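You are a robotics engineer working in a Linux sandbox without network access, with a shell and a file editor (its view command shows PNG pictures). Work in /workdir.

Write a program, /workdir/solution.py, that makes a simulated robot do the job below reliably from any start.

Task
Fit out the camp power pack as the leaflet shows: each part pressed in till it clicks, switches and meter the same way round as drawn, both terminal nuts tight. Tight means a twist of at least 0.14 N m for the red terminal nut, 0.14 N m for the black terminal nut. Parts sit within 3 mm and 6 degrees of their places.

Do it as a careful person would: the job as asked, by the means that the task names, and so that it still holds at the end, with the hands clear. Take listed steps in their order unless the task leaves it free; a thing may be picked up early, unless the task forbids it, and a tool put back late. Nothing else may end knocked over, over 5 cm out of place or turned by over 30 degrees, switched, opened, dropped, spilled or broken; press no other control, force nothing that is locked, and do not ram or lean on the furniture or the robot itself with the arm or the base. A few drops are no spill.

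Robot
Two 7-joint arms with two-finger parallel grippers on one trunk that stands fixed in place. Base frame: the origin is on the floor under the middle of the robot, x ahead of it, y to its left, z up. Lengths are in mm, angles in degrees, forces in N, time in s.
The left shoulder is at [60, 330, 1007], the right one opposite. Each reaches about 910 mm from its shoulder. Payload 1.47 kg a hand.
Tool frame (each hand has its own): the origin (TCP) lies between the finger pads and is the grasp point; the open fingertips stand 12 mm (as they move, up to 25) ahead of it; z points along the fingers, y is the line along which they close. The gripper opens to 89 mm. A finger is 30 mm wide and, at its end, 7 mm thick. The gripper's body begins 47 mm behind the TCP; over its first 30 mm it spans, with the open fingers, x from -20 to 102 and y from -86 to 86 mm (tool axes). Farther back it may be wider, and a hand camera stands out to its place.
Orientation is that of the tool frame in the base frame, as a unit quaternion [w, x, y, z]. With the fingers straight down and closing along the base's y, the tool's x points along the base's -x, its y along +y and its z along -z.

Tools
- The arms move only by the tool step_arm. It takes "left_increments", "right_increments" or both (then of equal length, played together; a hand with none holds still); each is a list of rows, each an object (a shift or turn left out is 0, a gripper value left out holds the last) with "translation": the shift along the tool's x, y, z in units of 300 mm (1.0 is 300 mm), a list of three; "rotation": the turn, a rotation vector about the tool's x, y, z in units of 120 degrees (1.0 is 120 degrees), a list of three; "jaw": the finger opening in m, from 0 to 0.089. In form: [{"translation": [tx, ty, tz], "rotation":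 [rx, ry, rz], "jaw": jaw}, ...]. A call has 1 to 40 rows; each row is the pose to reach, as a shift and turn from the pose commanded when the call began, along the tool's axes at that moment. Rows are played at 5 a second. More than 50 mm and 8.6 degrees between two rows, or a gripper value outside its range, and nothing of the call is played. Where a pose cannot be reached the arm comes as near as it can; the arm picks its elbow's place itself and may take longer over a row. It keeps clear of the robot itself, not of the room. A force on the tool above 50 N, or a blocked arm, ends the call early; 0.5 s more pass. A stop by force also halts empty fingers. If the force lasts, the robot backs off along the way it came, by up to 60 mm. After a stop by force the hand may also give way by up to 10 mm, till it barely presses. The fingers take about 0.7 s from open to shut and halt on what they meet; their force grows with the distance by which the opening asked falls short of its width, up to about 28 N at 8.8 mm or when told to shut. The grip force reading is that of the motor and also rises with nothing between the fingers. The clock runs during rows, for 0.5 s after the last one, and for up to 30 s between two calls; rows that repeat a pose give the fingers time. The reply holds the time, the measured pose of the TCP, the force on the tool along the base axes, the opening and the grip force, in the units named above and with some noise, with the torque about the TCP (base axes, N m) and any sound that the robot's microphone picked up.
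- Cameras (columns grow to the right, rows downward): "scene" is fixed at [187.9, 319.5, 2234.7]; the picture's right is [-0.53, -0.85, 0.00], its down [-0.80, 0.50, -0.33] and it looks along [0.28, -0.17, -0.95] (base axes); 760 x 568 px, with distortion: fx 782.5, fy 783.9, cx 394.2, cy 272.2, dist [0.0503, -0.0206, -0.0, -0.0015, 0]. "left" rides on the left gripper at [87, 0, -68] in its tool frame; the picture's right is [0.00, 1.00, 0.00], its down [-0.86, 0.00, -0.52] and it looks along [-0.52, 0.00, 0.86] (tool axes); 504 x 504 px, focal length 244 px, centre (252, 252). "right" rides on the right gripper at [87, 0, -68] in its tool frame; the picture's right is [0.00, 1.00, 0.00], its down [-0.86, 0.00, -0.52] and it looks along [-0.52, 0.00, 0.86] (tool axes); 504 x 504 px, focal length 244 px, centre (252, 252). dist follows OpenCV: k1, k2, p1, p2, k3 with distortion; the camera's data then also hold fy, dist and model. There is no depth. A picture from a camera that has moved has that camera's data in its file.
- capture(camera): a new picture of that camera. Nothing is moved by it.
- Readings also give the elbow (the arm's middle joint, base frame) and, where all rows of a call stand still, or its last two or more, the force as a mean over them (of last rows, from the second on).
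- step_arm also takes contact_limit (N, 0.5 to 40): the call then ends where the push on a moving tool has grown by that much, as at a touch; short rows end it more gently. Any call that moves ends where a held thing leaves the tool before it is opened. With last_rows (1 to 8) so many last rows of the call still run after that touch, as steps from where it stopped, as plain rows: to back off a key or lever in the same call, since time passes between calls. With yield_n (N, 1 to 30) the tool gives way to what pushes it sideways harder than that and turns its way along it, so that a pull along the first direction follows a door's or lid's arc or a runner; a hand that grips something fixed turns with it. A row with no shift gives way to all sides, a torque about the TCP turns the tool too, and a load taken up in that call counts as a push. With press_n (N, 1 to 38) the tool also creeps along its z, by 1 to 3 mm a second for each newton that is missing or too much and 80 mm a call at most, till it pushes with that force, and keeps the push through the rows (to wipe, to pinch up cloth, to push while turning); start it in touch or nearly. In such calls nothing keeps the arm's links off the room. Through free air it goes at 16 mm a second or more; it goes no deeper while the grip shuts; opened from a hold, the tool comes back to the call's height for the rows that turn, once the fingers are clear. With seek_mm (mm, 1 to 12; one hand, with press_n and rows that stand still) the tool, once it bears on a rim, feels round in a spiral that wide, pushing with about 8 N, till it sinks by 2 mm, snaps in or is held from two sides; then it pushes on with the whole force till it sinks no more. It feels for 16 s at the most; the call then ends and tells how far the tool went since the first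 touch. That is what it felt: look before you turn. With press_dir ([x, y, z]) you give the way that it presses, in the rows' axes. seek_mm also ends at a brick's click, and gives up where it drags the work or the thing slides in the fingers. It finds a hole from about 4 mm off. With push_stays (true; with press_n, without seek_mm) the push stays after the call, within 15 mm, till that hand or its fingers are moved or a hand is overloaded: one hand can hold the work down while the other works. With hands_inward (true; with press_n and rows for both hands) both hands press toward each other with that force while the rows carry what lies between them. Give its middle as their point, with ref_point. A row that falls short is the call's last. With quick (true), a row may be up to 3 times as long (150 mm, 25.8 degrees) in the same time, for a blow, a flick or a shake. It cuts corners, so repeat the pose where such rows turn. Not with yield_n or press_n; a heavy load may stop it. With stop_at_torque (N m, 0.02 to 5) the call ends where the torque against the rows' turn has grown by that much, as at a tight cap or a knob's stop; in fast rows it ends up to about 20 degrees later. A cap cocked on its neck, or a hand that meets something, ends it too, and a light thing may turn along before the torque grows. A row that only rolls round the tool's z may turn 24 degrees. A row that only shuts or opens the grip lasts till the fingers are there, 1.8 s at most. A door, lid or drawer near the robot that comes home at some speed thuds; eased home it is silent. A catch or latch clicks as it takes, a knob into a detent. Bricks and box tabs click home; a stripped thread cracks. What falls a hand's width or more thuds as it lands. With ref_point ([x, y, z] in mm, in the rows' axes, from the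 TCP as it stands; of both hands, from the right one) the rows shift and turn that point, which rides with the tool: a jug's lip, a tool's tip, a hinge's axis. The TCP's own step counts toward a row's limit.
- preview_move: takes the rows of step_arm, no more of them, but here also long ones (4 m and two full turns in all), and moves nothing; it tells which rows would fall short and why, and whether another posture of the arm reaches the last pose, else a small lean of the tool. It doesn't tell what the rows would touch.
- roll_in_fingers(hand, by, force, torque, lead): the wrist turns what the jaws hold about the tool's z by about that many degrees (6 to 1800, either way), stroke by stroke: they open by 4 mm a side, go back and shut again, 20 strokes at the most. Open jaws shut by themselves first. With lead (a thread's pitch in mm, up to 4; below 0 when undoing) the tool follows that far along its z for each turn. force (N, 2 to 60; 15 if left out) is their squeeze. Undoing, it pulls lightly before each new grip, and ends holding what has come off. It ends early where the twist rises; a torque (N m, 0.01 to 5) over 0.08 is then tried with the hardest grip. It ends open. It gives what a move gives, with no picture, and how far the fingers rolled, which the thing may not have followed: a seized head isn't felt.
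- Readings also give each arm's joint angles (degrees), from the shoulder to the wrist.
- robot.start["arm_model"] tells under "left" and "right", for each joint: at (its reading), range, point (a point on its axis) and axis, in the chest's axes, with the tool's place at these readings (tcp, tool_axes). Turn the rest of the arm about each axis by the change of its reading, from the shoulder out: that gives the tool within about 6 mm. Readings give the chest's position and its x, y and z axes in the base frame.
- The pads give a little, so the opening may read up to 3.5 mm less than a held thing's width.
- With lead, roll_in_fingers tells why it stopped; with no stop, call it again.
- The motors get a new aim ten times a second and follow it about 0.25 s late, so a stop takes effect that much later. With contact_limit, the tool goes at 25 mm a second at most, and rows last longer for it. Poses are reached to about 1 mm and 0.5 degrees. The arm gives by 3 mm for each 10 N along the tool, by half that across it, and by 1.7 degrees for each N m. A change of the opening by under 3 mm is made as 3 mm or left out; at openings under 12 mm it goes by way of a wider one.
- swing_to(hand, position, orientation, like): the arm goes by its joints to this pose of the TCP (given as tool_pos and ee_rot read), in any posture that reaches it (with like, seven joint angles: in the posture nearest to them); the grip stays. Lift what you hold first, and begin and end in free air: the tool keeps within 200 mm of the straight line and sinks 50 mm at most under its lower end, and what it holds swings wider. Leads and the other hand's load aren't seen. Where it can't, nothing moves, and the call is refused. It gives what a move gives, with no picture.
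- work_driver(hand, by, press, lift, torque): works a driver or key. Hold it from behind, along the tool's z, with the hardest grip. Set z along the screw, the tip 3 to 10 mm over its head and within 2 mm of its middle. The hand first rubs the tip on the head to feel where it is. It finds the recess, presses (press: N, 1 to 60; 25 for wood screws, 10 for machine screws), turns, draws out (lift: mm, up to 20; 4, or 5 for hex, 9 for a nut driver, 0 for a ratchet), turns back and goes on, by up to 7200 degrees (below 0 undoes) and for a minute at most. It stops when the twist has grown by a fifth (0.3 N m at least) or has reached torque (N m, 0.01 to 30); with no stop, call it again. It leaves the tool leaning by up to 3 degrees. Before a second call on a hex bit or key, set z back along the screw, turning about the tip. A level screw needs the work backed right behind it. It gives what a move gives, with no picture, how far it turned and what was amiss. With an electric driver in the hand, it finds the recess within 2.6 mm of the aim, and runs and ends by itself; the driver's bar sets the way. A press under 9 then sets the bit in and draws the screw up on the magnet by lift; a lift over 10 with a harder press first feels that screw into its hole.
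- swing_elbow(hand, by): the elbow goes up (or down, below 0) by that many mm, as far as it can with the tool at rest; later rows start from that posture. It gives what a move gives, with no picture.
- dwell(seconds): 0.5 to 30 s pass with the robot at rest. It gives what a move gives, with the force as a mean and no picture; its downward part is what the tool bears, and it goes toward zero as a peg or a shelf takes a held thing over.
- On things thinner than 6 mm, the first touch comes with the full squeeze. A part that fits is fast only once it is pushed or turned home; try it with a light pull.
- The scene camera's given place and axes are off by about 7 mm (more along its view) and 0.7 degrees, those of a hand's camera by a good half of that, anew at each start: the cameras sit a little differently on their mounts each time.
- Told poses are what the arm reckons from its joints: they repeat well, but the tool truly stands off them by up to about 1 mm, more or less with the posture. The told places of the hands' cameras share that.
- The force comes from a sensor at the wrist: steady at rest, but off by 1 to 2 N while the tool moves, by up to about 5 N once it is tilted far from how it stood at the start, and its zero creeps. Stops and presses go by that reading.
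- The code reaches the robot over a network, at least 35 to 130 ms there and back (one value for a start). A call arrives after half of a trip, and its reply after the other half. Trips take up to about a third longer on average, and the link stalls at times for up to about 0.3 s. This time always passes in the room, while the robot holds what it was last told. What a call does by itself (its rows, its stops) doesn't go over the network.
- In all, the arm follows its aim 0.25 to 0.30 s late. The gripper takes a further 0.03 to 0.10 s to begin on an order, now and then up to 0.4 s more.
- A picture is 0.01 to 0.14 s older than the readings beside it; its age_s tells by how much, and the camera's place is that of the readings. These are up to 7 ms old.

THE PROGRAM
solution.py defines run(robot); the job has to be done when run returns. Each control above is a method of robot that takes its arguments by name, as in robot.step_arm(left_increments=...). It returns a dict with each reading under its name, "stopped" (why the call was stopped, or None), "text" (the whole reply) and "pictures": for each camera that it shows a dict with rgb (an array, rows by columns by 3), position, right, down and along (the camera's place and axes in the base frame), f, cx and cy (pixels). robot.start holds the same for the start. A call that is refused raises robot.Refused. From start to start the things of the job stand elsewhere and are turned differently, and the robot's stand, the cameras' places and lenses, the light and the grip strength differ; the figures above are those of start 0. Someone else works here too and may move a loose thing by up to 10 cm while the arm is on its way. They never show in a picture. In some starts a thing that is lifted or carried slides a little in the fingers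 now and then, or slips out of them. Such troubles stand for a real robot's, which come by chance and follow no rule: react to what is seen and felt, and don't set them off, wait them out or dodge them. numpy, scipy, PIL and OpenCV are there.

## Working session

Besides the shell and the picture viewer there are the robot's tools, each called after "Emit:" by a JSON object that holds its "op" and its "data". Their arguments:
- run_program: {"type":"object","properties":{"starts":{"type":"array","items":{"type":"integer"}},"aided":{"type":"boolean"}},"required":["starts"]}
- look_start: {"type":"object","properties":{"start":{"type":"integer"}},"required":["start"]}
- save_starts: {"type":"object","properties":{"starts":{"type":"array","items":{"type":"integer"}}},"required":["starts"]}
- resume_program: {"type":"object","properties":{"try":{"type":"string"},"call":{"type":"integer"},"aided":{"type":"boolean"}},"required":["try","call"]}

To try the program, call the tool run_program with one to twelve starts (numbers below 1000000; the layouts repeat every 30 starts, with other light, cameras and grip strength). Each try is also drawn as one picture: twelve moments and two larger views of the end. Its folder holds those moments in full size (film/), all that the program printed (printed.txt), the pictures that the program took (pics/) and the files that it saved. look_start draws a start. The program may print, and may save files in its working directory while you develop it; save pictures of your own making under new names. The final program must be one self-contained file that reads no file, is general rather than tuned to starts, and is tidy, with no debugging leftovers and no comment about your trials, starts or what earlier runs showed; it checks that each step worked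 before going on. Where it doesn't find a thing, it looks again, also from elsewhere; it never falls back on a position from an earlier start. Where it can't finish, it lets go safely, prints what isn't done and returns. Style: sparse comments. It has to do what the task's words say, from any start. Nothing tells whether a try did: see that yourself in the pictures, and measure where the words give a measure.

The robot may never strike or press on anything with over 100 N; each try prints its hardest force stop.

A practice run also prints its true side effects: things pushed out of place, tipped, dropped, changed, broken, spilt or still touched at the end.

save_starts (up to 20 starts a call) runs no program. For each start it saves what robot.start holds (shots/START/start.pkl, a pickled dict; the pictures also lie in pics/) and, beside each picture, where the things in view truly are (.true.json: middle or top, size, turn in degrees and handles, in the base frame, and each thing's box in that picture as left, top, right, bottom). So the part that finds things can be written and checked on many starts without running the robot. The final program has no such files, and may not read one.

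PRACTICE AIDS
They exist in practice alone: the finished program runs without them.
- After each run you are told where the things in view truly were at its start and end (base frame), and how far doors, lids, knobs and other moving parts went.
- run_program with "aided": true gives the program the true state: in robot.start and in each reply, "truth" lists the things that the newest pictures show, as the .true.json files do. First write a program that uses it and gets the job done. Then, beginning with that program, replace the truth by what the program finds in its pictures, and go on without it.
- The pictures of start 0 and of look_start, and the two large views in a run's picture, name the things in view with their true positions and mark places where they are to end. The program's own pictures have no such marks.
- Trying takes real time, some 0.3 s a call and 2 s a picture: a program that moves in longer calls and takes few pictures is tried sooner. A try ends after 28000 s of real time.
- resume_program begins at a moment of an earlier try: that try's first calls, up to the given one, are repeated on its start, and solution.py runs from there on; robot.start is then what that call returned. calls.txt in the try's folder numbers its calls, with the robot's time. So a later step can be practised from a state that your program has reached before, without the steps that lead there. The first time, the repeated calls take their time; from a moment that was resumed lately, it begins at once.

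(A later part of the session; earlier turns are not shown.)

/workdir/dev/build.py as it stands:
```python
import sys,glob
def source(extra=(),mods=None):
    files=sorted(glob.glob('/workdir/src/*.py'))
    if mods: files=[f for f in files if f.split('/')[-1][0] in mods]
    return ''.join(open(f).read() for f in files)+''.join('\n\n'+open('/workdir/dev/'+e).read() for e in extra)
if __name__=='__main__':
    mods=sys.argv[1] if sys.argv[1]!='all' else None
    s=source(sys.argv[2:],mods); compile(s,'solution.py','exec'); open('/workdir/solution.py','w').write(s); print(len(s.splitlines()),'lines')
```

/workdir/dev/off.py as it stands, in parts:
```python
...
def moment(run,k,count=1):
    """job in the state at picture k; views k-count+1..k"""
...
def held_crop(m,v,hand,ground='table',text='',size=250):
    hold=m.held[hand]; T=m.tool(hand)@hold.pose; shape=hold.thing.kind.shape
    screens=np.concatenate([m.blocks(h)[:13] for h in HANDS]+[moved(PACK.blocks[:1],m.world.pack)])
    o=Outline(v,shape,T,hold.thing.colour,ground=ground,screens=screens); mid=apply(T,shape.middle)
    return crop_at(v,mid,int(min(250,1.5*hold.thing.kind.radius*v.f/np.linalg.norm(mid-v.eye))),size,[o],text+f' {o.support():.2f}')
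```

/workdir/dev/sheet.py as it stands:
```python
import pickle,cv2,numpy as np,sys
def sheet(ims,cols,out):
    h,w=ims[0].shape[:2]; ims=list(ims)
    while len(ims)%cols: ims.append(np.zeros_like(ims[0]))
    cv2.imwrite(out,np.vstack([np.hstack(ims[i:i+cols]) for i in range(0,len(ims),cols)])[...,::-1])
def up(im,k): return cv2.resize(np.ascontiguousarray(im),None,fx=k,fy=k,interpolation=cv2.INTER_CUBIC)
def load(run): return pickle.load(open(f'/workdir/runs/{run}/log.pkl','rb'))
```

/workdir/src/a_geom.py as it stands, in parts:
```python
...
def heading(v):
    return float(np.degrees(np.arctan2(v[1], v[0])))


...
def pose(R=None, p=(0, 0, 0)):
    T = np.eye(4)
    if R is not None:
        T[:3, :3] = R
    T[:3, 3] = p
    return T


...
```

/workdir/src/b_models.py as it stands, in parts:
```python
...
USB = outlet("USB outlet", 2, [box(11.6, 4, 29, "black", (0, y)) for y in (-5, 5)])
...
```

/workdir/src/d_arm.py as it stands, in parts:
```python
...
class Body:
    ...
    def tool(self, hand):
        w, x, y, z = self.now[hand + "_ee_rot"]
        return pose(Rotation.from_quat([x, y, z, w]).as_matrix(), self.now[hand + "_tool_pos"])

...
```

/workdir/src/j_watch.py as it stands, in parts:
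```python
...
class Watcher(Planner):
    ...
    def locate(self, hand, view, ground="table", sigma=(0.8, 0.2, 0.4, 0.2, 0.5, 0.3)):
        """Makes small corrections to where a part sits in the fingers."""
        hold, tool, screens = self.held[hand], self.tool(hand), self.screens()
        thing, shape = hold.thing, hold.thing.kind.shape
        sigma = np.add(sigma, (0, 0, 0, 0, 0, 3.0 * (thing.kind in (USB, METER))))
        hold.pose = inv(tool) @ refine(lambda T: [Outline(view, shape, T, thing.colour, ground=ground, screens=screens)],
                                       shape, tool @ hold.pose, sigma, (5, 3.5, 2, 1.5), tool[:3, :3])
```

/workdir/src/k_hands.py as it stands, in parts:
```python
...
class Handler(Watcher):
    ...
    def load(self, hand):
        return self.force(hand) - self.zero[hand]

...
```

```bash
cd /workdir; cat src/b_models.py; cat dev/x_fault.py dev/x_trace.py dev/log.py dev/off.py dev/ev.sh dev/seg.sh dev/f.sh
```

```text
# ---------------------------------------------------------------- the kit

TABLE, PACK_HEIGHT = 740.0, 85.0

# Colours as multiples of the table's; "paint" stands for the colour of the single part.
COLOURS = {name: np.array(rgb) for name, rgb in dict(
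    table=(1, 1, 1), face=(0.85, 0.85, 0.9), black=(0.33, 0.33, 0.35), white=(1.4, 1.4, 1.4),
    grey=(1.1, 1.1, 1.1), red=(1.25, 0.42, 0.38), green=(0.38, 0.87, 0.47), blue=(0.52, 0.73, 1.1),
    yellow=(1.4, 1.25, 0.4), orange=(1.4, 0.85, 0.4), wood=(1.15, 0.97, 0.7), hole=(0.42, 0.28, 0.24),
    glass=(0.55, 0.52, 0.52), brass=(1.3, 1.1, 0.35), clear=(0.95, 1.0, 1.05), case=(0.8, 0.38, 0.22), paper=(1.3, 1.28, 1.28)).items()}


class Kind:
    """A kind of thing, its z axis as when fitted.

    `downs`: rough directions that may point down at rest. `turns`: how many ways round look
    alike (0: any). `foot` and `head`: the solid to grip at either end, and the height that
    the pads must stay under or over. `sink`: depth of its lower end under the pack's face.
    """

    def __init__(self, name, solids, downs, turns, foot=None, head=None, sink=0.0):
        self.name, self.shape, self.turns = name, Shape(solids), turns
        self.foot, self.head, self.sink = foot, head, sink
        facets = ConvexHull(self.shape.points).equations
        self.rests = []
        for down in downs:
            facet = facets[np.argmax(facets[:, :3] @ unit(down))]
            R = Rotation.align_vectors([-EZ], [facet[:3]])[0].as_matrix()
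            middle = R @ self.shape.middle
            self.rests.append(pose(R, (-middle[0], -middle[1], -facet[3])))
        self.usual = sum(abs(rest[2, 0]) > 0.9 for rest in self.rests[:2]) if abs(self.rests[0][2, 0]) > 0.9 else 1
        self.radius = float(np.linalg.norm(self.shape.points - self.shape.middle, axis=1).max())
        self.ways = [(k, yaw) for k, rest in enumerate(self.rests)
                     for yaw in np.arange(0, 360 / (turns or 360) if abs(rest[2, 2]) > 0.99 else 360,
                                          15 if self.radius < 50 else 5)]


def outlet(name, turns, marks):
    solids = [disc(28, (0, 17), "paint", chamfer=(1.2, 0)), disc(36, (17, 29), "paint", chamfer=(0, 1))]
    return Kind(name, solids + marks, [-EZ, (1, 0, -0.25), EZ], turns, (0, 15.0), (1, 19.0), 16.5)


NUT = Kind("nut", [disc(28, (0, 18), "paint"), disc(10.5, 18, "hole")],
           [-EZ, EX], 0, (0, 15.0), (0, 4.0), -5.0)
LIGHTER = outlet("lighter outlet", 0, [disc(23.2, 29, "white"), disc(20.7, 29.05, "black")])
USB = outlet("USB outlet", 2, [box(11.6, 4, 29, "black", (0, y)) for y in (-5, 5)])
METER = outlet("volt meter", 1, [box(24, 11, 29, "glass", (0, 4.8))])
SWITCH = Kind("switch", [box(18, 26, (0, 17), "black", chamfer=(1.2, 0)), box(24, 32, (17, 26), "black"),
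                         box(17, 24, (26, 29.5), "paint"), box(10, 3.5, 29.5, "white", (0, 7.5))],
              [(1, 0, -0.19), (-1, 0, -0.19), -EZ, (0, 1, -0.19), (0, -1, -0.19), EZ],
              1, (0, 15.0), (1, 18.7), 16.0)
RELAY = Kind("relay", [box(22, 22, (0, 12), "black", chamfer=(1.2, 0)), box(28, 28, (12, 37), "paint")],
             [EX, -EZ, EZ], 4, (1, 22.0), (1, 26.0), 11.6)
FUSE = Kind("fuse", [box(9, 29, (12, 34), "paint", chamfer=(1.3, 0))]
            + [box(0.9, 8, (0, 12), "white", (0, y)) for y in (-8, 8)],
            [EX, EY, EZ], 2, (0, 21.5), (0, 25.0), 18.0)
COVER = Kind("cover", [box(190, 42, (0, 24), "paint")], [-EZ], 2, (0, 6.0), (0, 10.0))
KEY = Kind("key", [disc(14, (0, 17), "paint", chamfer=(1.2, 0)), disc(24, (17, 21), "paint"),
                   box(33.5, 7.6, (21, 41), "paint", chamfer=(0.8, 0.8))],
           [(0, 1, 0.4), EX, EZ, -EZ], 2, (0, 15.0), (2, 25.0), 17.0)
RACK = Kind("rack", [box(240, 56, (0, 22), "paint")]
            + [box(11, 31, 22, "hole", (x, 0)) for x in range(-100, 101, 40)], [-EZ], 2)
BLOCK = Kind("block", [box(50, 50, (0, 24), "paint"), disc(16, 24, "hole")], [-EZ], 4)

# The leaflet's steps in order: kind, colour, and place on the pack's face.
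STEPS = ([(NUT, "red", 75, 68), (NUT, "black", 135, 68), (LIGHTER, "black", -130, 68),
          (LIGHTER, "black", -80, 68), (USB, "blue", -30, 68), (METER, "white", 20, 68)]
         + [(SWITCH, c, -130 + 45 * k, 6) for k, c in enumerate(("blue", "yellow", "green", "red"))]
         + [(RELAY, "grey", 60, 6), (RELAY, "grey", 115, 6)]
         + [(FUSE, c, -130 + 31 * k, -62)
            for k, c in enumerate(("yellow", "yellow", "green", "orange", "red", "blue"))]
         + [(COVER, "clear", -52.5, -62), (KEY, "red", 115, -62)])


def pack_shape():
    """The empty pack; its origin is the middle of its face, x runs along the rows."""
    solids = [box(320, 200, (-PACK_HEIGHT, 0), "face")]
    solids += [disc(6, 0, "white", (x, y)) for x in (-154.4, 154.4) for y in (-94.2, 94.2)]
    solids += [box(195, 3, (0, 5), "black", (-52.5, -62 + y)) for y in (-23.6, 23.6)]
    solids += [box(3, 44.2, (0, 5), "black", (-52.5 + x, -62)) for x in (-96, 96)]
    for kind, colour, x, y in STEPS:
        if kind is NUT:
            solids += [disc(28, (0, 5), colour, (x, y)), disc(8, (5, 17), "brass", (x, y), (0, 1))]
        elif kind is SWITCH:
            solids += [box(18.7, 26.7, 0, "hole", (x, y)), box(22, 5, 0, colour, (x, y - 21))]
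        elif kind is RELAY:
            solids += [box(22.7, 22.7, 0, "black", (x, y))]
        elif kind is FUSE:
            solids += [box(9.65, 29.6, 0, "hole", (x, y)), box(6, 7, 0, colour, (x - 11, y - 32.7))]
        elif kind is not COVER:
            solids += [disc(14.7 if kind is KEY else 28.7, 0, "hole", (x, y))]
    return Shape(solids, 2.5)


PACK = pack_shape()

# The leaflet on its stand; the origin is the middle of its lower edge.
LEAFLET = Shape([box(420, 297, (-3, 0), "paper", (0, 148.5))], 6.0)
LEAFLET_SLOPE = 60.0
FAULTS = {}
_hover, _press_in, _push_home = Fitter.hover, Fitter.press_in, Fitter.push_home


def _index(m):
    return [s[2:] for s in STEPS].index(tuple(m.site[:2, 3]))


def _drop(m, hand):
    hold = m.held[hand]
    m.jaws(hand, hold.width + 8)
    m.jaws(hand, hold.width - 12)
    m.check(hand, m.now)


def _hover2(m, hand):
    out = _hover(m, hand)
    fault = FAULTS.get(_index(m))
    if fault in ("seat", "face"):
        del FAULTS[_index(m)]
        m.rise(hand, RNG.uniform(5, 25) if fault == "seat" else 55)
        if fault == "face":
            to = np.clip(m.site[:3, 3] + (*RNG.uniform(-70, 70, 2), 0), (-140, -85, 0), (140, 85, 0)) - m.site[:3, 3]
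            m.line(hand, shift(*(m.world.pack[:3, :3] @ to)) @ m.tool(hand), 100, contact_limit=5)
        note("FAULT", fault, apply(inv(m.world.pack), m.tool(hand)[:3, 3]).round())
        _drop(m, hand)
        out = _hover(m, hand)
    return out


def _press_in2(m, hand, seat):
    global FIRM
    firm = FIRM
    if FAULTS.get(_index(m)) == "click":
        FIRM = (8,)
    try:
        return _press_in(m, hand, seat)
    finally:
        FIRM = firm


def _push_home2(m, hand, thing):
    if FAULTS.get(_index(m)) == "click":
        del FAULTS[_index(m)]
        note("FAULT click")
        return False
    return _push_home(m, hand, thing)


Fitter.hover, Fitter.press_in, Fitter.push_home = _hover2, _press_in2, _push_home2
_run2 = run


def run(robot):
    global RNG
    RNG = np.random.default_rng(int(np.abs(robot.start["left_joint angles"]).sum() * 10))
    FAULTS.update(zip(RNG.permutation(20)[:4].tolist(), ("seat", "face", "face", "click")))
    print("faults", FAULTS)
    _run2(robot)
import traceback


def _wrap(cls, name, before=None, after=None):
    inner = getattr(cls, name)

    def outer(self, *a, **k):
        if before:
            note(before(self, *a, **k))
        t0 = time.process_time()
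        try:
            out = inner(self, *a, **k)
        except Trouble as e:
            note(f"TROUBLE in {name}: {e}")
            raise
        except Exception as e:
            if not getattr(e, "noted", False):
                note("CRASH", traceback.format_exc())
            e.noted = True
            raise
        if after:
            note(after(self, out, *a, **k), f"({time.process_time() - t0:.1f}s)")
        return out
    setattr(cls, name, outer)


def _d(A, B):
    D = inv(A) @ B
    return f"{D[:3, 3].round(1)} {turn_of(D[:3, :3]).round(1)}"


STATES = {}


def _state(m):
    w = m.world
    th = lambda t: (t.kind.name, t.colour, t.pose.copy(), t.fitted)
    return dict(pack=w.pack, leaflet=w.leaflet, table=w.table, things=[th(t) for t in w.things], site=m.site,
                held={h: (th(x.thing), x.pose.copy(), x.width, x.rest) for h, x in m.held.items() if x},
                cameras={h: (c.offset.copy(), c.grey) for h, c in m.cameras.items()})


def _step(m, kind, colour, x, y):
    STATES[f"call{CALLS[0]}"] = _state(m)
    return f"STEP {[s[2:] for s in STEPS].index((x, y))} {colour} {kind.name} call {CALLS[0]} t={m.now['time_s']:.0f}"


def _pic(m, out, hand):
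    STATES[len(LOG) - 1] = _state(m)
    return ""


_picture = Body.picture


def _picture2(self, hand):
    out = _picture(self, hand)
    _pic(self, out, hand)
    return out


Body.picture = _picture2
_wrap(Job, "step", _step)
_wrap(Planner, "plan", None, lambda m, p, *a: f"PLAN {p.cost:.1f} {p.thing} {p.hand} " + (f"SLIDE {p.means} {p.thing.middle.round()} by {p.move.round()}" if isinstance(p, Slide) else f"at {p.thing.middle.round()} lean {angle(p.pose[:3, 2], -EZ):.0f} w{p.grasp.width:.0f} o{p.opening:.0f} snug={p.grasp.snug} to {None if p.target is None else p.target[:3, 3].round()}" if p.thing else ""))
_confirm = Watcher.confirm


def _confirm2(self, sights, thing, closely):
    before = thing.pose
    out = _confirm(self, sights, thing, closely)
    if closely or thing not in self.world.things or gap(before, thing.pose)[0] > 2.5:
        note(f"CONFIRM{'*' * closely} {thing} {out} {'' if thing in self.world.things else 'GONE'} fit {thing.fit:.2f} moved {(thing.pose - before)[:2, 3].round(1)} {gap(before, thing.pose)[1]:.1f}")
    return out


Watcher.confirm = _confirm2
_discover = discover


def discover(*a):
    out = _discover(*a)
    if out:
        note("DISCOVER", len(out), [f"{t} {t.middle[:2].round()} {t.fit:.2f}" for t in out] if len(out) < 6 else "")
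    return out


_locate = Watcher.locate


def _locate2(self, hand, *a, **k):
    before = self.held[hand].pose
    out = _locate(self, hand, *a, **k)
    D = self.held[hand].pose @ inv(before)
    middle = self.held[hand].thing.kind.shape.middle
    note(f"LOCATE 0 {(apply(self.held[hand].pose, middle) - apply(before, middle)).round(1)} {turn_of(D[:3, :3]).round(1)}")
    return out


Watcher.locate = _locate2
_wrap(Watcher, "take_stock", None, lambda m, o, *a: f"STOCK missing {[(k.name, c) for k, c in m.missing()]}")
_wrap(Watcher, "sight_pack", None, lambda m, o, *a: f"PACK {o[1]:.2f} {_d(m.world.pack, o[0])}")
_wrap(Fitter, "sits_low", None, lambda m, o, *a: f"LOW {o}")
_wrap(Fitter, "pull_out", None, lambda m, o, *a: f"PULL_OUT {o}")
_slid = Watcher.has_slid


def _slid2(self, hand, view):
    before = self.held[hand].pose
    out = _slid(self, hand, view)
    if out:
        middle = self.held[hand].thing.kind.shape.middle
        note(f"SLID {(apply(self.held[hand].pose, middle) - apply(before, middle)).round(1)} {gap(before, self.held[hand].pose)[1]:.0f}")
    return out


Watcher.has_slid = _slid2
_wrap(Fitter, "press", None, lambda m, o, hand, *a: f"PRESSED {m.clicked} {o:.0f}N " + (f"h={m.height(hand, m.world.pack @ m.site @ shift(z=-m.held[hand].thing.kind.sink)):.1f}" if m.held[hand] else ""))


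def _seated(m, out, hand, seat):
    hold = m.held[hand]
    D = inv(m.tool(hand)) @ seat
    STATES[f"true{len(LOG) - 1}"] = (D, m.clicked)
    return f"SEATED {out} {m.clicked} err {(D - hold.pose)[:3, 3].round(1)} {turn_of(D[:3, :3] @ hold.pose[:3, :3].T).round(1)} F={m.load(hand)[2]:.0f}"


_wrap(Fitter, "press_in", None, _seated)
_wrap(Fitter, "seek", None, lambda m, o, *a: f"SEEK {o}")
_wrap(Fitter, "twist", None, lambda m, o, *a: f"     twist {o:.2f}")
for _cls, _n in ((Handler, "hand_over"), (Handler, "lay_down"), (Handler, "set_aside"), (Fitter, "fit"), (Fitter, "push_home"), (Job, "recover"), (Watcher, "look_at"), (Handler, "take"), (Handler, "slide"), (Handler, "close_in"), (Fitter, "retake"), (Fitter, "wriggle"), (Mover, "untangle"), (Fitter, "find_pack_again")):
    _wrap(_cls, _n, lambda *a, _n=_n, **k: _n.upper())
_wrap(Job, "gather", lambda m: f"GATHER {[(str(t), s.round()) for t, s in m.fallen]}" if m.fallen else "")
_run = run
_job_step = Job.step


def _go_on(self, *a):
    try:
        _job_step(self, *a)
    except Exception as e:
        note("GAVE UP", traceback.format_exc())
        print("GAVE UP", a[1], a[0].name, repr(e))
        self.stick_hand = None
        try:
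            self.recover()
        except Exception:
            note(traceback.format_exc())
        GIVEN.append(1)
        if len(GIVEN) > 2:
            raise Trouble("too many")


GIVEN = []
Job.step = _go_on


def run(robot):
    STATES["model"] = {k: robot.start[k] for k in ("arm_model", "chest position")}
    try:
        _run(robot)
    except Exception:
        note(traceback.format_exc())
        print(traceback.format_exc()[-600:])
    finally:
        pickle.dump(STATES, open("states.pkl", "wb"))
        save_log()
import pickle, time
LOG = []
T0 = time.time()
_call = Body.call
TRACE = open("trace.txt", "w", buffering=1)
CALLS = [0]
np.set_printoptions(suppress=True, precision=2, linewidth=200)


def note(*a):
    print(*a, file=TRACE)


def _logged(self, name, **arguments):
    try:
        reply = _call(self, name, **arguments)
    except self.robot.Refused as e:
        note("REFUSED", name, e)
        raise
    CALLS[0] += 1
    if name == "capture":
        picture = dict(reply["pictures"][arguments["camera"]])
        picture["rgb"] = cv2.imencode(".png", picture["rgb"])[1].tobytes()
        LOG.append((arguments["camera"], picture, {k: v for k, v in self.now.items() if k not in ("pictures", "text")}))
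        note(f"   {CALLS[0]} picture #{len(LOG) - 1} {arguments['camera']}")
    elif name != "dwell":
        hand = arguments.get("hand") or ("left" if "left_increments" in arguments else "right")
        extra = {k: v for k, v in arguments.items() if not k.endswith("increments") and k not in ("hand", "camera", "position", "orientation", "like", "press_dir")}
        text = [l for l in reply.get("text", "").splitlines() if not l.startswith(("left", "right", "time_s", "chest", "truth", "stop"))]
        rest = {k: v for k, v in reply.items() if not k.startswith(("left_", "right_", "time_s", "chest", "truth", "text", "pictures", "stopped"))}
        note(f"   {CALLS[0]} [{self.now['time_s']:.0f}|{time.time() - T0:.0f}] {'' if name == 'step_arm' else name[:5]} {hand[0]} {extra or ''} p={self.now[hand + '_tool_pos']} f={self.now[hand + '_ft_force']} "
             f"o={self.now[hand + '_opening']}/{self.now[hand + '_gripper_force']} q={np.round(self.joints(hand)).astype(int).tolist()} {'TOUCH' if 'as much as was asked' in (reply['stopped'] or '') else reply['stopped'] or ''} {' | '.join(text)[:500]}")
    return reply


Body.call = _logged


def save_log():
    pickle.dump(LOG, open("log.pkl", "wb"))
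    print("real time", round(time.time() - T0))
from build import *; from geo import start, truth; import time, pickle, sys, glob
from sheet import sheet, up
exec(source())
np.set_printoptions(suppress=True,precision=2,linewidth=170)
def load_views(run,body=None):
    n=int(run.split('start')[1]); s=start(n%30)
    class R: start=s
    b=body or Mover(R); vs=[]
    for hand,pic,now in pickle.load(open(f'/workdir/runs/{run}/log.pkl','rb')):
        pic=dict(pic); pic['rgb']=cv2.imdecode(np.frombuffer(pic['rgb'],np.uint8),1); b.now.update(now)
        v=View(pic,b.cameras[hand],b.tool(hand),np.concatenate([b.blocks(hand)[:11],b.blocks(other(hand))])); v.hand=hand; v.now=now; vs.append(v)
    return b,vs
def overlay(v,items,k=2,crop=None):
    im=up(v.rgb,k).copy()
    for shape,T,paint in items:
        for p in Outline(v,shape,T,paint).uv: cv2.circle(im,tuple(np.round(((p+.5)*k-.5)*16).astype(int)),10,(0,255,255),-1,cv2.LINE_AA,4)
    if crop is not None:
        c=np.clip(v.project(crop[0]).round().astype(int),crop[1],504-crop[1]); h=crop[1]
        im=im[(c[1]-h)*k:(c[1]+h)*k,(c[0]-h)*k:(c[0]+h)*k]
    return im
def lying(kind, xy, yaw, rest=0):
    T = kind.rests[rest]
    h = heading(T[:3, 2]) if abs(T[2, 2]) < 0.9 else 0
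    return pose(rot(EZ, yaw - h), (*xy, TABLE)) @ T
def true_things(n):
    out=[]
    for t in truth(n%30):
        w=t['name'].split()
        kind,col={'fuse':(FUSE,w[0]),'module':(SWITCH,w[0]),'relay':(RELAY,'grey'),'meter':(METER,'white'),'outlet':(USB,'blue') if w[0]=='usb' else (LIGHTER,'black')}[w[-1]]
        out.append(Thing(kind,col,lying(kind,t['centre'][:2],t['yaw']+(180 if t['tilt']>45 else 0))))
    return out
def surveyed(run):
    import os
    b,vs=load_views(run); n=int(run.split('start')[1]); f=f'/tmp/cal_{run}.pkl'
    half=len(vs)//2
    if not os.path.exists(f):
        pack=pickle.load(open('/workdir/dev/packs.pkl','rb'))[n%30]; cal=vs[0:4]+vs[half:half+4]
        pack=calibrate([vs[0],vs[half]],pack,(6,4,3)); pack=calibrate(cal,pack,(10,7,5,3,2,1.5))
        pickle.dump((pack,{h:b.cameras[h].offset for h in HANDS}),open(f,'wb'))
    pack,off=pickle.load(open(f,'rb')); b.world.pack=pack
    for h in HANDS:
        b.cameras[h].offset=off[h]; px=[]
        for v in vs:
            if v.hand==h:
                v.nudge=np.zeros(3); v.update()
                g=np.stack(np.meshgrid(np.arange(-560,560,10.),np.arange(-180,200,10.),-85.),-1).reshape(-1,3)
                uv=v.project(apply(pack,g)); uv=uv[v.inside(uv,4)].round().astype(int); hid=v.hidden|v.mask([apply(pack,PACK.points)],4)
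                uv=uv[~hid[uv[:,1],uv[:,0]]]; px.append(v.rgb[uv[:,1],uv[:,0]])
        b.cameras[h].grey=np.median(np.vstack(px),0)
    for v in vs: v.update()
    return b,vs
def prepared(run):
    b,vs=surveyed(run); w=b.world; learn_grey(vs,w.pack); w.table,w.leaflet,_=find_table(vs,w.pack); return b,vs
def compare(things,n):
    errs=[]; bad=[]
    for t in true_things(n):
        c=[x for x in things if np.linalg.norm(x.middle[:2]-t.middle[:2])<15]
        if len(c)!=1 or c[0].kind is not t.kind or c[0].colour!=t.colour or abs(c[0].pose[2,2]-t.pose[2,2])>.2: bad.append((str(t),[str(x) for x in c],t.middle.round())); continue
        x=c[0]; d=x.middle[:2]-t.middle[:2]
        if t.kind.turns and t.pose[2,2]>.9: a=wrap((heading(x.pose[:3,0])-heading(t.pose[:3,0]))*t.kind.turns)/t.kind.turns
        elif t.kind.turns: a=wrap(heading(x.pose[:3,2])-heading(t.pose[:3,2]))
        else: a=0
        errs.append((np.linalg.norm(d),abs(a),str(t)))
    return errs,bad
KINDS={k.name:k for k,_ in STOCK}
def load_world(n,w=None):
    d=pickle.load(open(f'/workdir/dev/worlds/{n%30}.pkl','rb')); things=[]
    for k,c,T,f in d['things']:
        t=Thing(KINDS[k],c,T); t.fit=f; things.append(t)
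    if w is not None: w.pack,w.leaflet,w.table,w.things=d['pack'],d['leaflet'],d['table'],things
    return things
def crops(sights,t,count=3,size=200,text=None):
    out=[]
    for s in best_sights(sights,t.middle,30,count=count):
        v=s.view; h=int(np.clip(1.9*t.kind.radius*v.f/np.linalg.norm(t.middle-v.eye),16,200)); k=size/(2*h)
        c=np.clip(v.project(t.middle).round().astype(int),h,504-h); im=np.clip(s.image*170,0,255).astype(np.uint8); im[s.hidden]=im[s.hidden]*(.7,.7,1)
        im=cv2.resize(im[c[1]-h:c[1]+h,c[0]-h:c[0]+h],(size,size),interpolation=cv2.INTER_CUBIC)
        for p in Outline(v,t.kind.shape,t.pose,t.colour).uv: cv2.circle(im,tuple(np.round(((p-c+h+.5)*k-.5)*16).astype(int)),9,(0,255,255),-1,cv2.LINE_AA,4)
        cv2.putText(im,text or f'{t} {t.fit:.2f}',(2,14),0,.45,(255,255,0),1); out.append(im)
    return out+[np.zeros((size,size,3),np.uint8)]*(count-len(out))
def restore(m,s):
    w=m.world; w.pack,w.leaflet,w.table=s['pack'],s['leaflet'],s['table']; m.site=s['site']
    def th(e):
        t=Thing(KINDS[e[0]],e[1],e[2]); t.fitted=e[3]; return t
    w.things=[th(e) for e in s['things']]
    m.held={h:(Hold(th(s['held'][h][0]),*s['held'][h][1:]) if h in s['held'] else None) for h in HANDS}
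    for h in HANDS: m.cameras[h].offset,m.cameras[h].grey=s['cameras'][h]
_cache={}
def moment(run,k,count=1):
    """job in the state at picture k; views k-count+1..k"""
    if run not in _cache: _cache.clear(); _cache[run]=[pickle.load(open(f'/workdir/runs/{run}/{f}.pkl','rb')) for f in ('log','states')]
    L,S=_cache[run]; n=int(run.split('start')[1])
    class R: start=start(n%30)
    try: R.start={**R.start,**S['model']}
    except KeyError: pass
    m=Job(R); restore(m,S[k]); vs=[]
    for hand,pic,now in L[k-count+1:k+1]:
        pic=dict(pic); pic['rgb']=cv2.imdecode(np.frombuffer(pic['rgb'],np.uint8),1); m.now.update(now)
        v=m.view(hand,dict(pictures={hand:pic})); v.hand=hand; vs.append(v)
    return m,vs
def crop_at(v,P,h,size=250,lines=(),text=''):
    k=size/(2*h); c=np.clip(v.project(P).round().astype(int),h,504-h); im=np.clip(v.image*165,0,255).astype(np.uint8)
    im=cv2.resize(im[c[1]-h:c[1]+h,c[0]-h:c[0]+h],(size,size),interpolation=cv2.INTER_CUBIC)
    for o in lines:
        o.search(2.0)
        for p,w,off in zip(o.uv,o.weight,o.offset): cv2.circle(im,tuple(np.round(((p-c+h+.5)*k-.5)*16).astype(int)),12,(0,255,255) if w>.3 and abs(off)<1 else (255,0,255),-1,cv2.LINE_AA,4)
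    im=np.ascontiguousarray(im[::-1,::-1]); cv2.putText(im,text,(2,14),0,.45,(255,255,0),1); return im
def held_crop(m,v,hand,ground='table',text='',size=250):
    hold=m.held[hand]; T=m.tool(hand)@hold.pose; shape=hold.thing.kind.shape
    screens=np.concatenate([m.blocks(h)[:13] for h in HANDS]+[moved(PACK.blocks[:1],m.world.pack)])
    o=Outline(v,shape,T,hold.thing.colour,ground=ground,screens=screens); mid=apply(T,shape.middle)
    return crop_at(v,mid,int(min(250,1.5*hold.thing.kind.radius*v.f/np.linalg.norm(mid-v.eye))),size,[o],text+f' {o.support():.2f}')
#!/bin/bash
# events only
grep -vE "^   [0-9]+ |^     twist|^(TAKE|FIT|CLOSE_IN|HAND_OVER)$|^$" /workdir/runs/$1/trace.txt | sed -E 's/ \([0-9.]+s\)$//; s/ +/ /g; s/\[ /[/g; s/ \]/]/g'
#!/bin/bash
# seg.sh RUN STEP [from-pattern] [maxlines]
awk -v s="^STEP $2 " '$0~s{f=1;next} /^STEP/{f=0} f' /workdir/runs/$1/trace.txt | awk -v p="${3:-.}" '$0~p{f=1} f' | sed -E "s/ q=\[[^]]*\]//; s/\{'contact_limit': ([0-9.]+)\}/c\1/; s/, 'press_dir'[^]]*\]//; s/\|[0-9]+\]/]/; s/ +/ /g; s/,//g; s/\([0-9.]+s\)//; s/^ //" | head -${4:-60} | cut -c1-${5:-130}
#!/bin/bash
sed -n "$2p" /workdir/runs/$1/trace.txt | sed -E "s/ q=\[[^]]*\]//; s/\{'contact_limit': ([0-9.]+)\}/c\1/; s/\|[0-9]+\]/]/; s/ +/ /g; s/,//g; s/\([0-9.]+s\)//; s/^ //; s/stopped in row . \((left|right) hand\): //; s/; the commanded pose is now the measured one//; s/\{'press_n[^}]*\}/SEEK/; s/the (left|right) tool went since the first touch:/went/; s/\(the readings are from after the stop\)//" | cut -c1-${3:-170}
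```

```bash
cd /workdir; cat src/c_view.py; ls runs | sed 's/_start.*//' | uniq -c | tail -12; ls runs/029_start53
```

```text
# ---------------------------------------------------------------- pictures

class Camera:
    """What has been learnt about one hand camera."""

    def __init__(self):
        self.offset = np.zeros(6)
        self.grey = None


class View:
    """One picture, with colours scaled so that the table is 1."""

    def __init__(self, picture, camera, tool, robot):
        self.camera, self.tool, self.robot = camera, tool, robot
        self.rgb = picture["rgb"]
        self.f, self.centre = picture["f"], np.array([picture["cx"], picture["cy"]])
        u, _, vt = np.linalg.svd(np.column_stack([picture["right"], picture["down"], picture["along"]]))
        self.told = pose(u @ vt, picture["position"])
        self.size = np.array(self.rgb.shape[1::-1])
        self.nudge = np.zeros(3)
        self.update()

    def placed(self, offset, nudge):
        return shift(*nudge) @ self.told @ pose(rotvec(offset[3:]), offset[:3])

    def update(self):
        self.pose = self.placed(self.camera.offset, self.nudge)
        self.eye = self.pose[:3, 3]
        grey = self.camera.grey if self.camera.grey is not None else np.median(self.rgb, (0, 1))
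        self.image = cv2.GaussianBlur((self.rgb / grey).astype(np.float32), (0, 0), 0.6)
        self.hidden = self.mask(block_corners(self.robot), 2)

    def project(self, P, T=None):
        T = self.pose if T is None else T
        local = (P - T[:3, 3]) @ T[:3, :3]
        return local[..., :2] / np.maximum(local[..., 2:], 1e-3) * self.f + self.centre - 0.5

    def rays(self, uv):
        flat = (np.asarray(uv, float) + 0.5 - self.centre) / self.f
        return np.concatenate([flat, np.ones_like(flat[..., :1])], -1) @ self.pose[:3, :3].T

    def on_plane(self, uv, z):
        d = self.rays(uv)
        return self.eye + d * ((z - self.eye[2]) / np.minimum(d[..., 2:], -1e-3))

    def inside(self, uv, margin=2):
        return np.all((uv >= margin) & (uv <= self.size - 1 - margin), axis=-1)

    def shows(self, P, hidden):
        uv = self.project(P)
        px = np.clip(np.round(uv), 0, self.size - 1).astype(int)
        return self.inside(uv, 4) & ((P - self.eye) @ self.pose[:3, 2] > 20) & ~hidden[px[..., 1], px[..., 0]]

    def read(self, uv, image=None, method=cv2.INTER_LINEAR):
        uv = np.asarray(uv, np.float32)
        if not uv.size:
            return np.zeros(uv.shape[:2] + (3,))
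        return cv2.remap(self.image if image is None else image, uv[..., 0], uv[..., 1], method,
                         borderMode=cv2.BORDER_REPLICATE)

    def hull(self, P):
        depth = (P - self.eye) @ self.pose[:3, 2] - 10
        if np.any(depth < 0):
            i, j = np.nonzero((depth[:, None] > 0) & (depth < 0))
            P = np.vstack([P[depth > 0], P[i] + (P[j] - P[i]) * (depth[i] / (depth[i] - depth[j]))[:, None]])
        return cv2.convexHull(self.project(P).astype(np.float32))[:, 0]

    def mask(self, bodies, grow=0):
        """Pixels covered by convex bodies, each given by its points."""
        out = np.zeros(self.rgb.shape[:2], np.uint8)
        for P in bodies:
            if np.any((P - self.eye) @ self.pose[:3, 2] > 10):
                cv2.fillConvexPoly(out, np.round(self.hull(P) * 16).astype(np.int32), 1, shift=4)
        if grow:
            out = cv2.dilate(out, cv2.getStructuringElement(cv2.MORPH_ELLIPSE, (2 * grow + 1,) * 2))
        return out > 0


class Outline:
    """The edges of a shape that a view should show, and the colour step expected across each.

    Edges are left out where the mask `hidden` covers them, or blocks in `screens` stand before them.
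    """

    def __init__(self, view, shape, T, paint=None, hidden=None, ground="table", screens=None):
        eye = apply(inv(T), view.eye)
        sight = shape.sample - eye
        facing = np.einsum("nij,nj->ni", shape.faces, unit(sight)) < -0.03
        rim = facing[:, 0] != facing[:, 1]
        flat = np.array([s.flat for s in shape.solids])[shape.owner]
        keep = np.where(flat, facing[:, 1], rim | (facing.all(1) & shape.sharp))
        P = apply(T, shape.sample)
        uv = view.project(P)
        if screens is None:
            keep &= view.shows(P, view.hidden if hidden is None else hidden)
        else:
            keep &= view.shows(P, np.zeros_like(view.hidden))
            keep[keep] = first_hit(screens, view.eye, P[keep] - view.eye) > 1
        i = np.flatnonzero(keep)
        reach = np.linalg.norm(sight[i], axis=1)
        i = i[shape.cast(eye, sight[i])[0] > 1 - 0.3 / reach]
        along = view.project(P[i] + shape.tangent[i] @ T[:3, :3].T * 0.2) - uv[i]
        long_enough = np.linalg.norm(along, axis=1) > 0.06 * view.f / np.linalg.norm(sight[i], axis=1)
        i, along = i[long_enough], unit(along[long_enough])
        self.view, self.points, self.tangent = view, shape.sample[i], shape.tangent[i]
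        self.uv, self.normal = uv[i], np.c_[along[:, 1], -along[:, 0]]
        palette = np.array([COLOURS[s.tint(paint)] for s in shape.solids] + [COLOURS[ground]])
        sides = [shape.cast(eye, view.rays(self.uv + sign * 1.3 * self.normal) @ T[:3, :3])[1] for sign in (1, -1)]
        step = self.steps(palette, *sides)
        self.step, self.known = unit(step), np.linalg.norm(step, axis=1) > 0.3

    @staticmethod
    def steps(palette, ahead, behind):
        return palette[ahead] - palette[behind]

    def search(self, reach):
        """Finds each edge across its line; returns the image points and their weights."""
        s = np.arange(-reach - 0.5, reach + 0.6, 0.25)
        values = self.view.read(self.uv[:, None] + self.normal[:, None] * s[:, None], method=cv2.INTER_CUBIC)
        slope, s = values[:, 4:] - values[:, :-4], s[2:-2]
        strength = np.where(self.known[:, None], np.einsum("nsc,nc->ns", slope, self.step), np.linalg.norm(slope, axis=2))
        best = (strength * np.exp(-0.35 * (s / reach) ** 2)).argmax(1)
        rows = np.arange(len(best))
        for _ in range(3):
            best = np.clip(best, 1, len(s) - 2)
            best += np.sign(strength[rows, best + 1] - strength[rows, best - 1]).astype(int) * (
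                np.maximum(strength[rows, best + 1], strength[rows, best - 1]) > strength[rows, best])
        peak = (best > 0) & (best < len(s) - 1)
        best = np.clip(best, 1, len(s) - 2)
        a, b, c = (strength[rows, best + k] for k in (-1, 0, 1))
        self.offset = s[best] + 0.25 * np.clip(0.5 * (a - c) / np.minimum(a - 2 * b + c, -1e-6), -1, 1)
        self.weight = peak * np.clip((b - 0.025) / 0.12, 0, 1) * np.where(self.known, 1.0, 0.5)
        self.found = self.uv + self.normal * self.offset[:, None]
        return self

    def error(self, T, camera=None):
        return ((self.view.project(apply(T, self.points), camera) - self.found) * self.normal).sum(1)

    def support(self):
        """Share of the expected edges that the picture shows in their place."""
        if len(self.uv) < 8:
            return 0.0
        self.search(2.0)
        full = np.where(self.known, 1.0, 0.25)
        hit = np.minimum(self.weight * 2.5, 1) * np.exp(-(self.offset / 0.9) ** 2)
        return float((hit * full).sum() / full.sum())


class ShadedOutline(Outline):
    """The outline of a part in the hand's shadow, before a ground of any brightness."""

    @staticmethod
    def steps(palette, ahead, behind):
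        shade = np.log(palette + 0.12)
        step = shade[ahead] - shade[behind]
        on_rim, black = (ahead < 0) != (behind < 0), shade[np.maximum(ahead, behind)].max(1) < -0.6
        return step - step.mean(1, keepdims=True) * (on_rim & ~black)[:, None]

    def scores(self, T, moves, line):
        """How plainly the picture shows the edges that run along a line, after each of some moves."""
        k = np.flatnonzero(np.abs(self.tangent @ T[:3, :3].T @ line) > 0.6)
        if len(k) < 5:
            return np.zeros(len(moves))
        points, tangent, normal, known = self.points[k], self.tangent[k], self.normal[k], self.known[k]
        between = points[:, None] - points
        apart = np.linalg.norm(between, axis=2)
        same_edge = (np.linalg.norm(np.cross(between, tangent), axis=2) <= 0.3 * apart) & (apart < 9) & (tangent @ tangent.T > 0.7)
        uv, shade = self.view.project(apply(T, points) + moves[:, None]), np.log(self.view.image + 0.12)
        slope = same_edge / same_edge.sum(1, keepdims=True) @ (self.view.read(uv + 0.9 * normal, shade)
                                                               - self.view.read(uv - 0.9 * normal, shade))
        step = self.step[k] * known[:, None]
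        along = (slope * step).sum(2)
        rest = np.linalg.norm(slope - along[..., None] * step, axis=2)
        return np.tanh((along + np.where(known, 0.4, 1.0) * rest) / 0.3).mean(1)


def support(outlines):
    return float(np.average([o.support() for o in outlines], weights=[len(o.uv) + 1 for o in outlines]))


def refine(outlines, shape, T, sigma, reaches=(4, 3, 2, 1.5), axes=None):
    """Moves a pose until the shape's edges meet those in the pictures.

    `outlines(T)` gives the outlines at a pose; `sigma` is the doubt about the given pose,
    in mm along and degrees about `axes` through the shape's middle.
    """
    frame = pose(np.eye(3) if axes is None else axes, apply(T, shape.middle))
    local = inv(frame) @ T
    sigma = np.asarray(sigma, float)

    def at(x):
        return frame @ pose(rotvec(np.radians(x[3:])), x[:3]) @ local

    x = np.zeros(6)
    for reach in reaches:
        lines = [o.search(reach) for o in outlines(at(x)) if len(o.uv) >= 4]
        if not lines:
            break
        weight = np.concatenate([o.weight for o in lines])

        def errors(x):
            return np.concatenate([o.error(at(x)) for o in lines])

        J = np.column_stack([(errors(x + d) - errors(x)) / 0.02 for d in np.eye(6) * 0.02])
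        for scale in np.linspace(reach * 0.5, max(0.35, reach * 0.22), 4):
            r = errors(x)
            w = weight / (1 + (r / scale) ** 2) ** 2 / 0.8 ** 2
            H = J.T @ (J * w[:, None]) + np.diag(sigma ** -2)
            x = x - np.linalg.solve(H, J.T @ (w * r) + x / sigma ** 2)
    return at(x)
     12 018
      9 019
      9 020
      1 021
      1 022
      1 023
      1 024
      4 025
      1 026
     12 027
      2 028
     10 029
calls.txt
film
film.png
log.pkl
pics
printed.txt
solution.py
states.pkl
trace.txt
```

```bash
cd /workdir/dev; export OMP_NUM_THREADS=1 OPENBLAS_NUM_THREADS=1; cat > t_yaw.py <<'EOF'
from off import *
# for each aided run: believed in-hand yaw vs truth at each held picture of USB / meter
for run in sorted(glob.glob('/workdir/runs/029_*')):
    run=run.split('/')[-1]
    L,S=[pickle.load(open(f'/workdir/runs/{run}/{f}.pkl','rb')) for f in ('log','states')]
    last={}
    for k,(hand,pic,now) in enumerate(L):
        s=S.get(k)
        if not s: continue
        for t in now.get('truth',[]):
            if 'usb' in t['name'] or 'meter' in t['name']: last[t['name']]=(k,t['yaw'],t['tilt'],t['centre'])
        for h,(th,T,w,rest) in s['held'].items():
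            if th[0] in ('USB outlet','volt meter'):
                tr=[t for t in now.get('truth',[]) if ('usb' if th[0][0]=='U' else 'meter') in t['name']]
                R=Rotation.from_quat(np.roll(now[h+'_ee_rot'],-1)).as_matrix()
                W=pose(R,now[h+'_tool_pos'])@T
                print(run,k,hand,h,th[0],'bel yaw %.1f z %.2f'%(heading(W[:3,0]),W[2,2]),[(t['yaw'],t['tilt']) for t in tr], 'pack %.1f'%heading(s['pack'][:3,0]))
    print('   END',{k:v[:3] for k,v in last.items()})
EOF
python t_yaw.py 2>&1 | cut -c1-160
```

```text
029_start30 36 left left USB outlet bel yaw 90.5 z 1.00 [(90.0, 0)] pack -89.8
029_start30 38 right right volt meter bel yaw -90.0 z 1.00 [(-91.0, 0)] pack -89.8
   END {'usb outlet': (153, 93.0, 0), 'volt meter': (153, -91.0, 0)}
029_start31 42 right right USB outlet bel yaw 90.1 z 1.00 [(88.0, 0)] pack -90.0
029_start31 44 right right volt meter bel yaw -90.1 z 1.00 [(-90.0, 0)] pack -90.0
   END {'usb outlet': (188, 88.0, 0), 'volt meter': (188, -89.0, 0)}
029_start32 110 left left USB outlet bel yaw -89.9 z 1.00 [(92.0, 0)] pack -89.8
029_start32 112 left left volt meter bel yaw -89.6 z 1.00 [(-89.0, 0)] pack -89.8
   END {'usb outlet': (250, 90.0, 0), 'volt meter': (250, -89.0, 0)}
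029_start33 85 right right USB outlet bel yaw 90.3 z 1.00 [(90.0, 0)] pack -90.1
029_start33 87 right right volt meter bel yaw -90.3 z 1.00 [(-90.0, 0)] pack -90.1
   END {'usb outlet': (244, 89.0, 0), 'volt meter': (244, -90.0, 0)}
029_start35 31 right right USB outlet bel yaw 90.3 z 1.00 [(91.0, 0)] pack -90.0
029_start35 37 right right USB outlet bel yaw 60.3 z 1.00 [(63.0, 1)] pack -90.0
029_start35 40 right right USB outlet bel yaw 90.0 z 1.00 [(91.0, 0)] pack -90.0
029_start35 42 right right volt meter bel yaw -90.1 z 1.00 [(-90.0, 0)] pack -90.0
029_start35 48 right right volt meter bel yaw -149.7 z 1.00 [(-149.0, 0)] pack -90.0
   END {'usb outlet': (204, 90.0, 0), 'volt meter': (204, -149.0, 0)}
029_start36 31 right right USB outlet bel yaw -90.2 z 1.00 [(89.0, 1)] pack -90.3
029_start36 33 right right volt meter bel yaw -90.1 z 1.00 [(-89.0, 0)] pack -90.3
   END {'usb outlet': (229, 89.0, 0), 'volt meter': (229, -89.0, 0)}
029_start51 31 left left USB outlet bel yaw 90.0 z 1.00 [(-89.0, 0)] pack -90.2
029_start51 33 left left volt meter bel yaw -90.2 z 1.00 [(-91.0, 0)] pack -90.2
029_start51 39 left left volt meter bel yaw -59.8 z 1.00 [(-60.0, 0)] pack -90.2
029_start51 42 left left volt meter bel yaw -90.3 z 1.00 [(-91.0, 0)] pack -90.2
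   END {'usb outlet': (196, -90.0, 0), 'volt meter': (196, -94.0, 0)}
029_start53 46 right right USB outlet bel yaw -90.3 z 1.00 [(-88.0, 1)] pack -90.3
029_start53 48 right right volt meter bel yaw -90.4 z 1.00 [(-92.0, 1)] pack -90.3
   END {'usb outlet': (199, -90.0, 0), 'volt meter': (199, -93.0, 0)}
029_start54 35 right right USB outlet bel yaw 90.0 z 1.00 [(-90.0, 0)] pack -90.2
029_start54 37 right right volt meter bel yaw -90.3 z 1.00 [(-90.0, 1)] pack -90.2
   END {'usb outlet': (146, -93.0, 0), 'volt meter': (146, -91.0, 0)}
029_start55 31 left left USB outlet bel yaw 90.0 z 1.00 [(-93.0, 0)] pack -89.9
029_start55 37 left left USB outlet bel yaw 90.2 z 1.00 [(-85.0, 1)] pack -89.9
029_start55 39 right right volt meter bel yaw -89.8 z 1.00 [(-89.0, 0)] pack -89.9
   END {'usb outlet': (180, -84.0, 0), 'volt meter': (180, -89.0, 0)}
```

```bash
cd /workdir/dev; ./seg.sh 029_start30 4 "^FIT" 30 150; echo; ./seg.sh 029_start54 4 "^FIT" 30 150; echo;  ./seg.sh 029_start53 4 "^FIT" 30 150
```

```text
FIT
422 [729] l p=[498.3 -202.3 916.1] f=[0.1 -0.3 -0.1] o=35.6/27.7 
423 [731] swing l p=[729.2 27.6 916.6] f=[-0.1 -0.9 0.4] o=35.6/27.6 
424 [733] l p=[728.1 27.4 887.0] f=[-0.1 -0.6 -0.1] o=35.6/27.3 
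426 picture #36 left
PACK 0.79 [ 1.6 -1. 0.6] [-0. 0. 0.1] 
LOCATE 0 [-0.6 0.5 -0.1] [0.1 0.1 2.6]
427 [736] l p=[728.3 27.2 876.5] f=[-0.2 -0.6 0.1] o=35.6/28.2 
428 [738] l c4.0 p=[728.1 27.2 856.4] f=[0.0 -0.2 1.0] o=35.6/28.0 TOUCH 
429 [739] l p=[728.3 27.1 856.3] f=[-0.4 -0.3 4.5] o=35.6/28.0 
430 [740] l p=[728.2 27.3 856.2] f=[-0.3 -1.0 8.2] o=35.6/27.8 
PRESSED False 8N h=0.5 
431 [741] l p=[728.2 27.3 856.1] f=[0.2 -0.7 10.7] o=35.6/28.1 
432 [742] l p=[728.1 27.2 856.1] f=[0.3 -0.5 14.4] o=35.6/28.0 
433 [744] l p=[728.2 27.3 856.1] f=[-0.1 -0.9 18.3] o=35.6/27.1 
434 [745] l p=[728.1 27.2 856.0] f=[0.3 -0.4 21.1] o=35.6/28.3 
435 [746] l p=[728.2 27.2 855.9] f=[-0.2 -0.7 25.0] o=35.6/28.0 
436 [747] l p=[728.4 27.1 855.8] f=[-1.3 0.0 27.3] o=35.6/28.0 
437 [748] l p=[728.0 27.1 854.7] f=[0.0 -0.8 27.0] o=35.6/28.2 heard: snap
PRESSED True 27N h=-1.0 
SEATED True True err [ 1.1 0.2 -1.4] [ 0. 0. -0.3] F=27 
438 [749] l p=[728.2 27.1 854.6] f=[-3.3 1.2 5.1] o=35.6/28.2 
439 [751] l p=[728.2 27.1 854.6] f=[-0.6 -2.2 2.6] o=35.6/27.9 
440 [752] l p=[728.0 28.1 854.1] f=[0.0 -0.7 0.1] o=45.2/0.1 
441 [753] l p=[727.9 27.9 903.5] f=[0.1 -0.6 0.1] o=45.2/0.1 

FIT
309 [510] r p=[625.1 -369.9 945.5] f=[0.1 -0.1 -1.0] o=35.5/28.0 
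310 [512] swing r p=[723.7 31.4 946.8] f=[0.2 -0.2 -0.4] o=35.5/28.0 
311 [514] r p=[723.6 32.1 887.4] f=[0.3 -0.1 -0.9] o=35.5/27.8 
313 picture #35 right
PACK 0.75 [-0.5 -1.2 0.3] [0. 0. 0.] 
LOCATE 0 [ 0.4 -0.2 0.2] [-0. -0. -2.5]
314 [516] r p=[723.5 30.7 877.8] f=[0.2 -0.4 -0.4] o=35.5/28.1 
315 [518] r c4.0 p=[723.7 30.8 858.4] f=[-0.1 -0.1 0.3] o=35.5/27.5 TOUCH 
316 [519] r p=[723.3 31.1 858.1] f=[0.7 -0.4 4.2] o=35.5/27.7 
317 [520] r p=[723.3 31.3 858.0] f=[0.2 -0.4 7.2] o=35.5/27.7 
PRESSED False 8N h=1.3 
318 [521] r p=[723.5 31.4 857.9] f=[-0.1 -0.2 10.8] o=35.5/28.1 
319 [522] r p=[723.4 31.4 857.8] f=[0.1 -0.2 13.2] o=35.5/27.9 
320 [524] r p=[723.6 31.2 857.6] f=[-0.7 -1.1 18.1] o=35.5/28.0 
321 [525] r p=[723.0 30.9 856.3] f=[0.1 -0.6 19.3] o=35.5/27.9 heard: snap
PRESSED True 20N h=-0.4 
SEATED True True err [ 0.7 -0.3 -0.4] [-0. 0.1 -0. ] F=20 
322 [526] r p=[723.0 30.9 856.3] f=[0.9 0.5 3.4] o=35.5/28.0 
323 [527] r p=[723.0 30.9 856.3] f=[2.2 -0.1 1.6] o=35.5/27.6 
324 [528] r p=[722.5 31.4 855.8] f=[0.2 -0.1 0.1] o=45.2/0.2 
325 [530] r p=[722.5 31.3 905.7] f=[0.2 -0.2 -0.3] o=45.2/0.0 

FIT
538 [921] r p=[554.1 -317.4 945.4] f=[-0.1 1.0 0.2] o=36.0/27.6 
539 [925] swing r p=[774.1 -71.4 945.5] f=[0.0 0.9 -0.1] o=36.0/28.2 
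540 [926] r p=[773.9 -71.2 884.4] f=[-0.2 1.1 -0.5] o=36.0/28.0 
542 picture #46 right
PACK 0.82 [-0.6 -0.7 -0.1] [-0. -0. -0.] 
LOCATE 0 [-0.6 -0.1 -0.1] [-0. 0.1 -1.9]
543 [929] r p=[773.9 -71.1 876.5] f=[-0.1 1.1 0.0] o=36.0/27.7 
544 [930] r c4.0 p=[773.8 -71.5 869.9] f=[0.0 0.7 -0.1] o=36.0/27.7 TOUCH 
545 [931] r p=[773.5 -71.7 865.0] f=[2.7 0.8 0.9] o=36.0/28.2 
546 [933] r c4.0 p=[773.7 -71.5 856.3] f=[3.5 1.6 0.7] o=36.0/27.7 TOUCH 
547 [934] r p=[773.8 -71.6 856.2] f=[2.1 1.0 6.2] o=36.0/28.0 
PRESSED False 6N h=1.3 
548 [935] r p=[773.9 -71.4 856.0] f=[2.3 1.6 11.1] o=36.0/28.1 
549 [937] r p=[773.9 -71.6 855.9] f=[1.2 1.8 13.8] o=36.0/27.5 
550 [938] r p=[774.1 -71.6 855.8] f=[0.5 1.0 18.8] o=36.0/27.7 
551 [939] r p=[774.3 -71.3 855.7] f=[-0.7 0.6 21.5] o=36.0/27.7 
552 [940] r p=[774.4 -71.3 855.6] f=[1.2 1.4 23.3] o=36.0/27.9 
553 [942] r p=[774.6 -71.3 854.4] f=[-0.7 1.4 26.0] o=36.0/27.7 heard: snap
PRESSED True 26N h=-0.5 
SEATED True True err [-0.2 -0.2 -0.5] [ 0.3 0.3 -0.1] F=26 
554 [943] r p=[774.5 -71.2 854.4] f=[-0.8 1.5 5.7] o=36.0/27.8 
555 [944] r p=[774.6 -71.3 854.4] f=[-0.6 2.7 -0.6] o=36.0/27.9 
556 [945] r p=[774.8 -72.1 855.6] f=[-0.4 0.9 0.0] o=44.5/0.1 
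557 [946] r p=[774.3 -71.7 904.5] f=[-0.4 0.9 -0.3] o=44.5/0.1 
```

```bash
cd /workdir/dev; export OMP_NUM_THREADS=1 OPENBLAS_NUM_THREADS=1; cat > t_yaw2.py <<'EOF'
from off import *
ims=[]
for run,k in (('029_start55',31),('029_start55',37),('029_start53',46),('029_start31',42),('029_start32',110),('029_start53',48),('029_start30',38),('029_start51',42)):
    m,(v,)=moment(run,k); hand=v.hand
    m.locate(hand,v,'face')
    hold=m.held[hand]; T=m.tool(hand)@hold.pose
    tr=[t for t in m.now['truth'] if ('usb' if hold.thing.kind is USB else 'meter') in t['name']][0]
    print(run,k,heading(T[:3,0]),tr['yaw'])
    ims.append(held_crop(m,v,hand,'face',f'{run[-2:]} {heading(T[:3,0]):.1f} {tr["yaw"]}',380))
cv2.imwrite('/tmp/o.png',np.vstack([np.hstack(ims[:4]),np.hstack(ims[4:])])[...,::-1])
EOF
python t_yaw2.py
```

```text
029_start55 31 87.91207980283517 -93.0
029_start55 37 89.04423371120345 -85.0
029_start53 46 -88.54766612436913 -88.0
029_start31 42 89.72184541232892 88.0
029_start32 110 -87.65030365005804 92.0
029_start53 48 -89.68803084505093 -92.0
029_start30 38 -89.83314420943726 -91.0
029_start51 42 -90.06130444333607 -91.0
```

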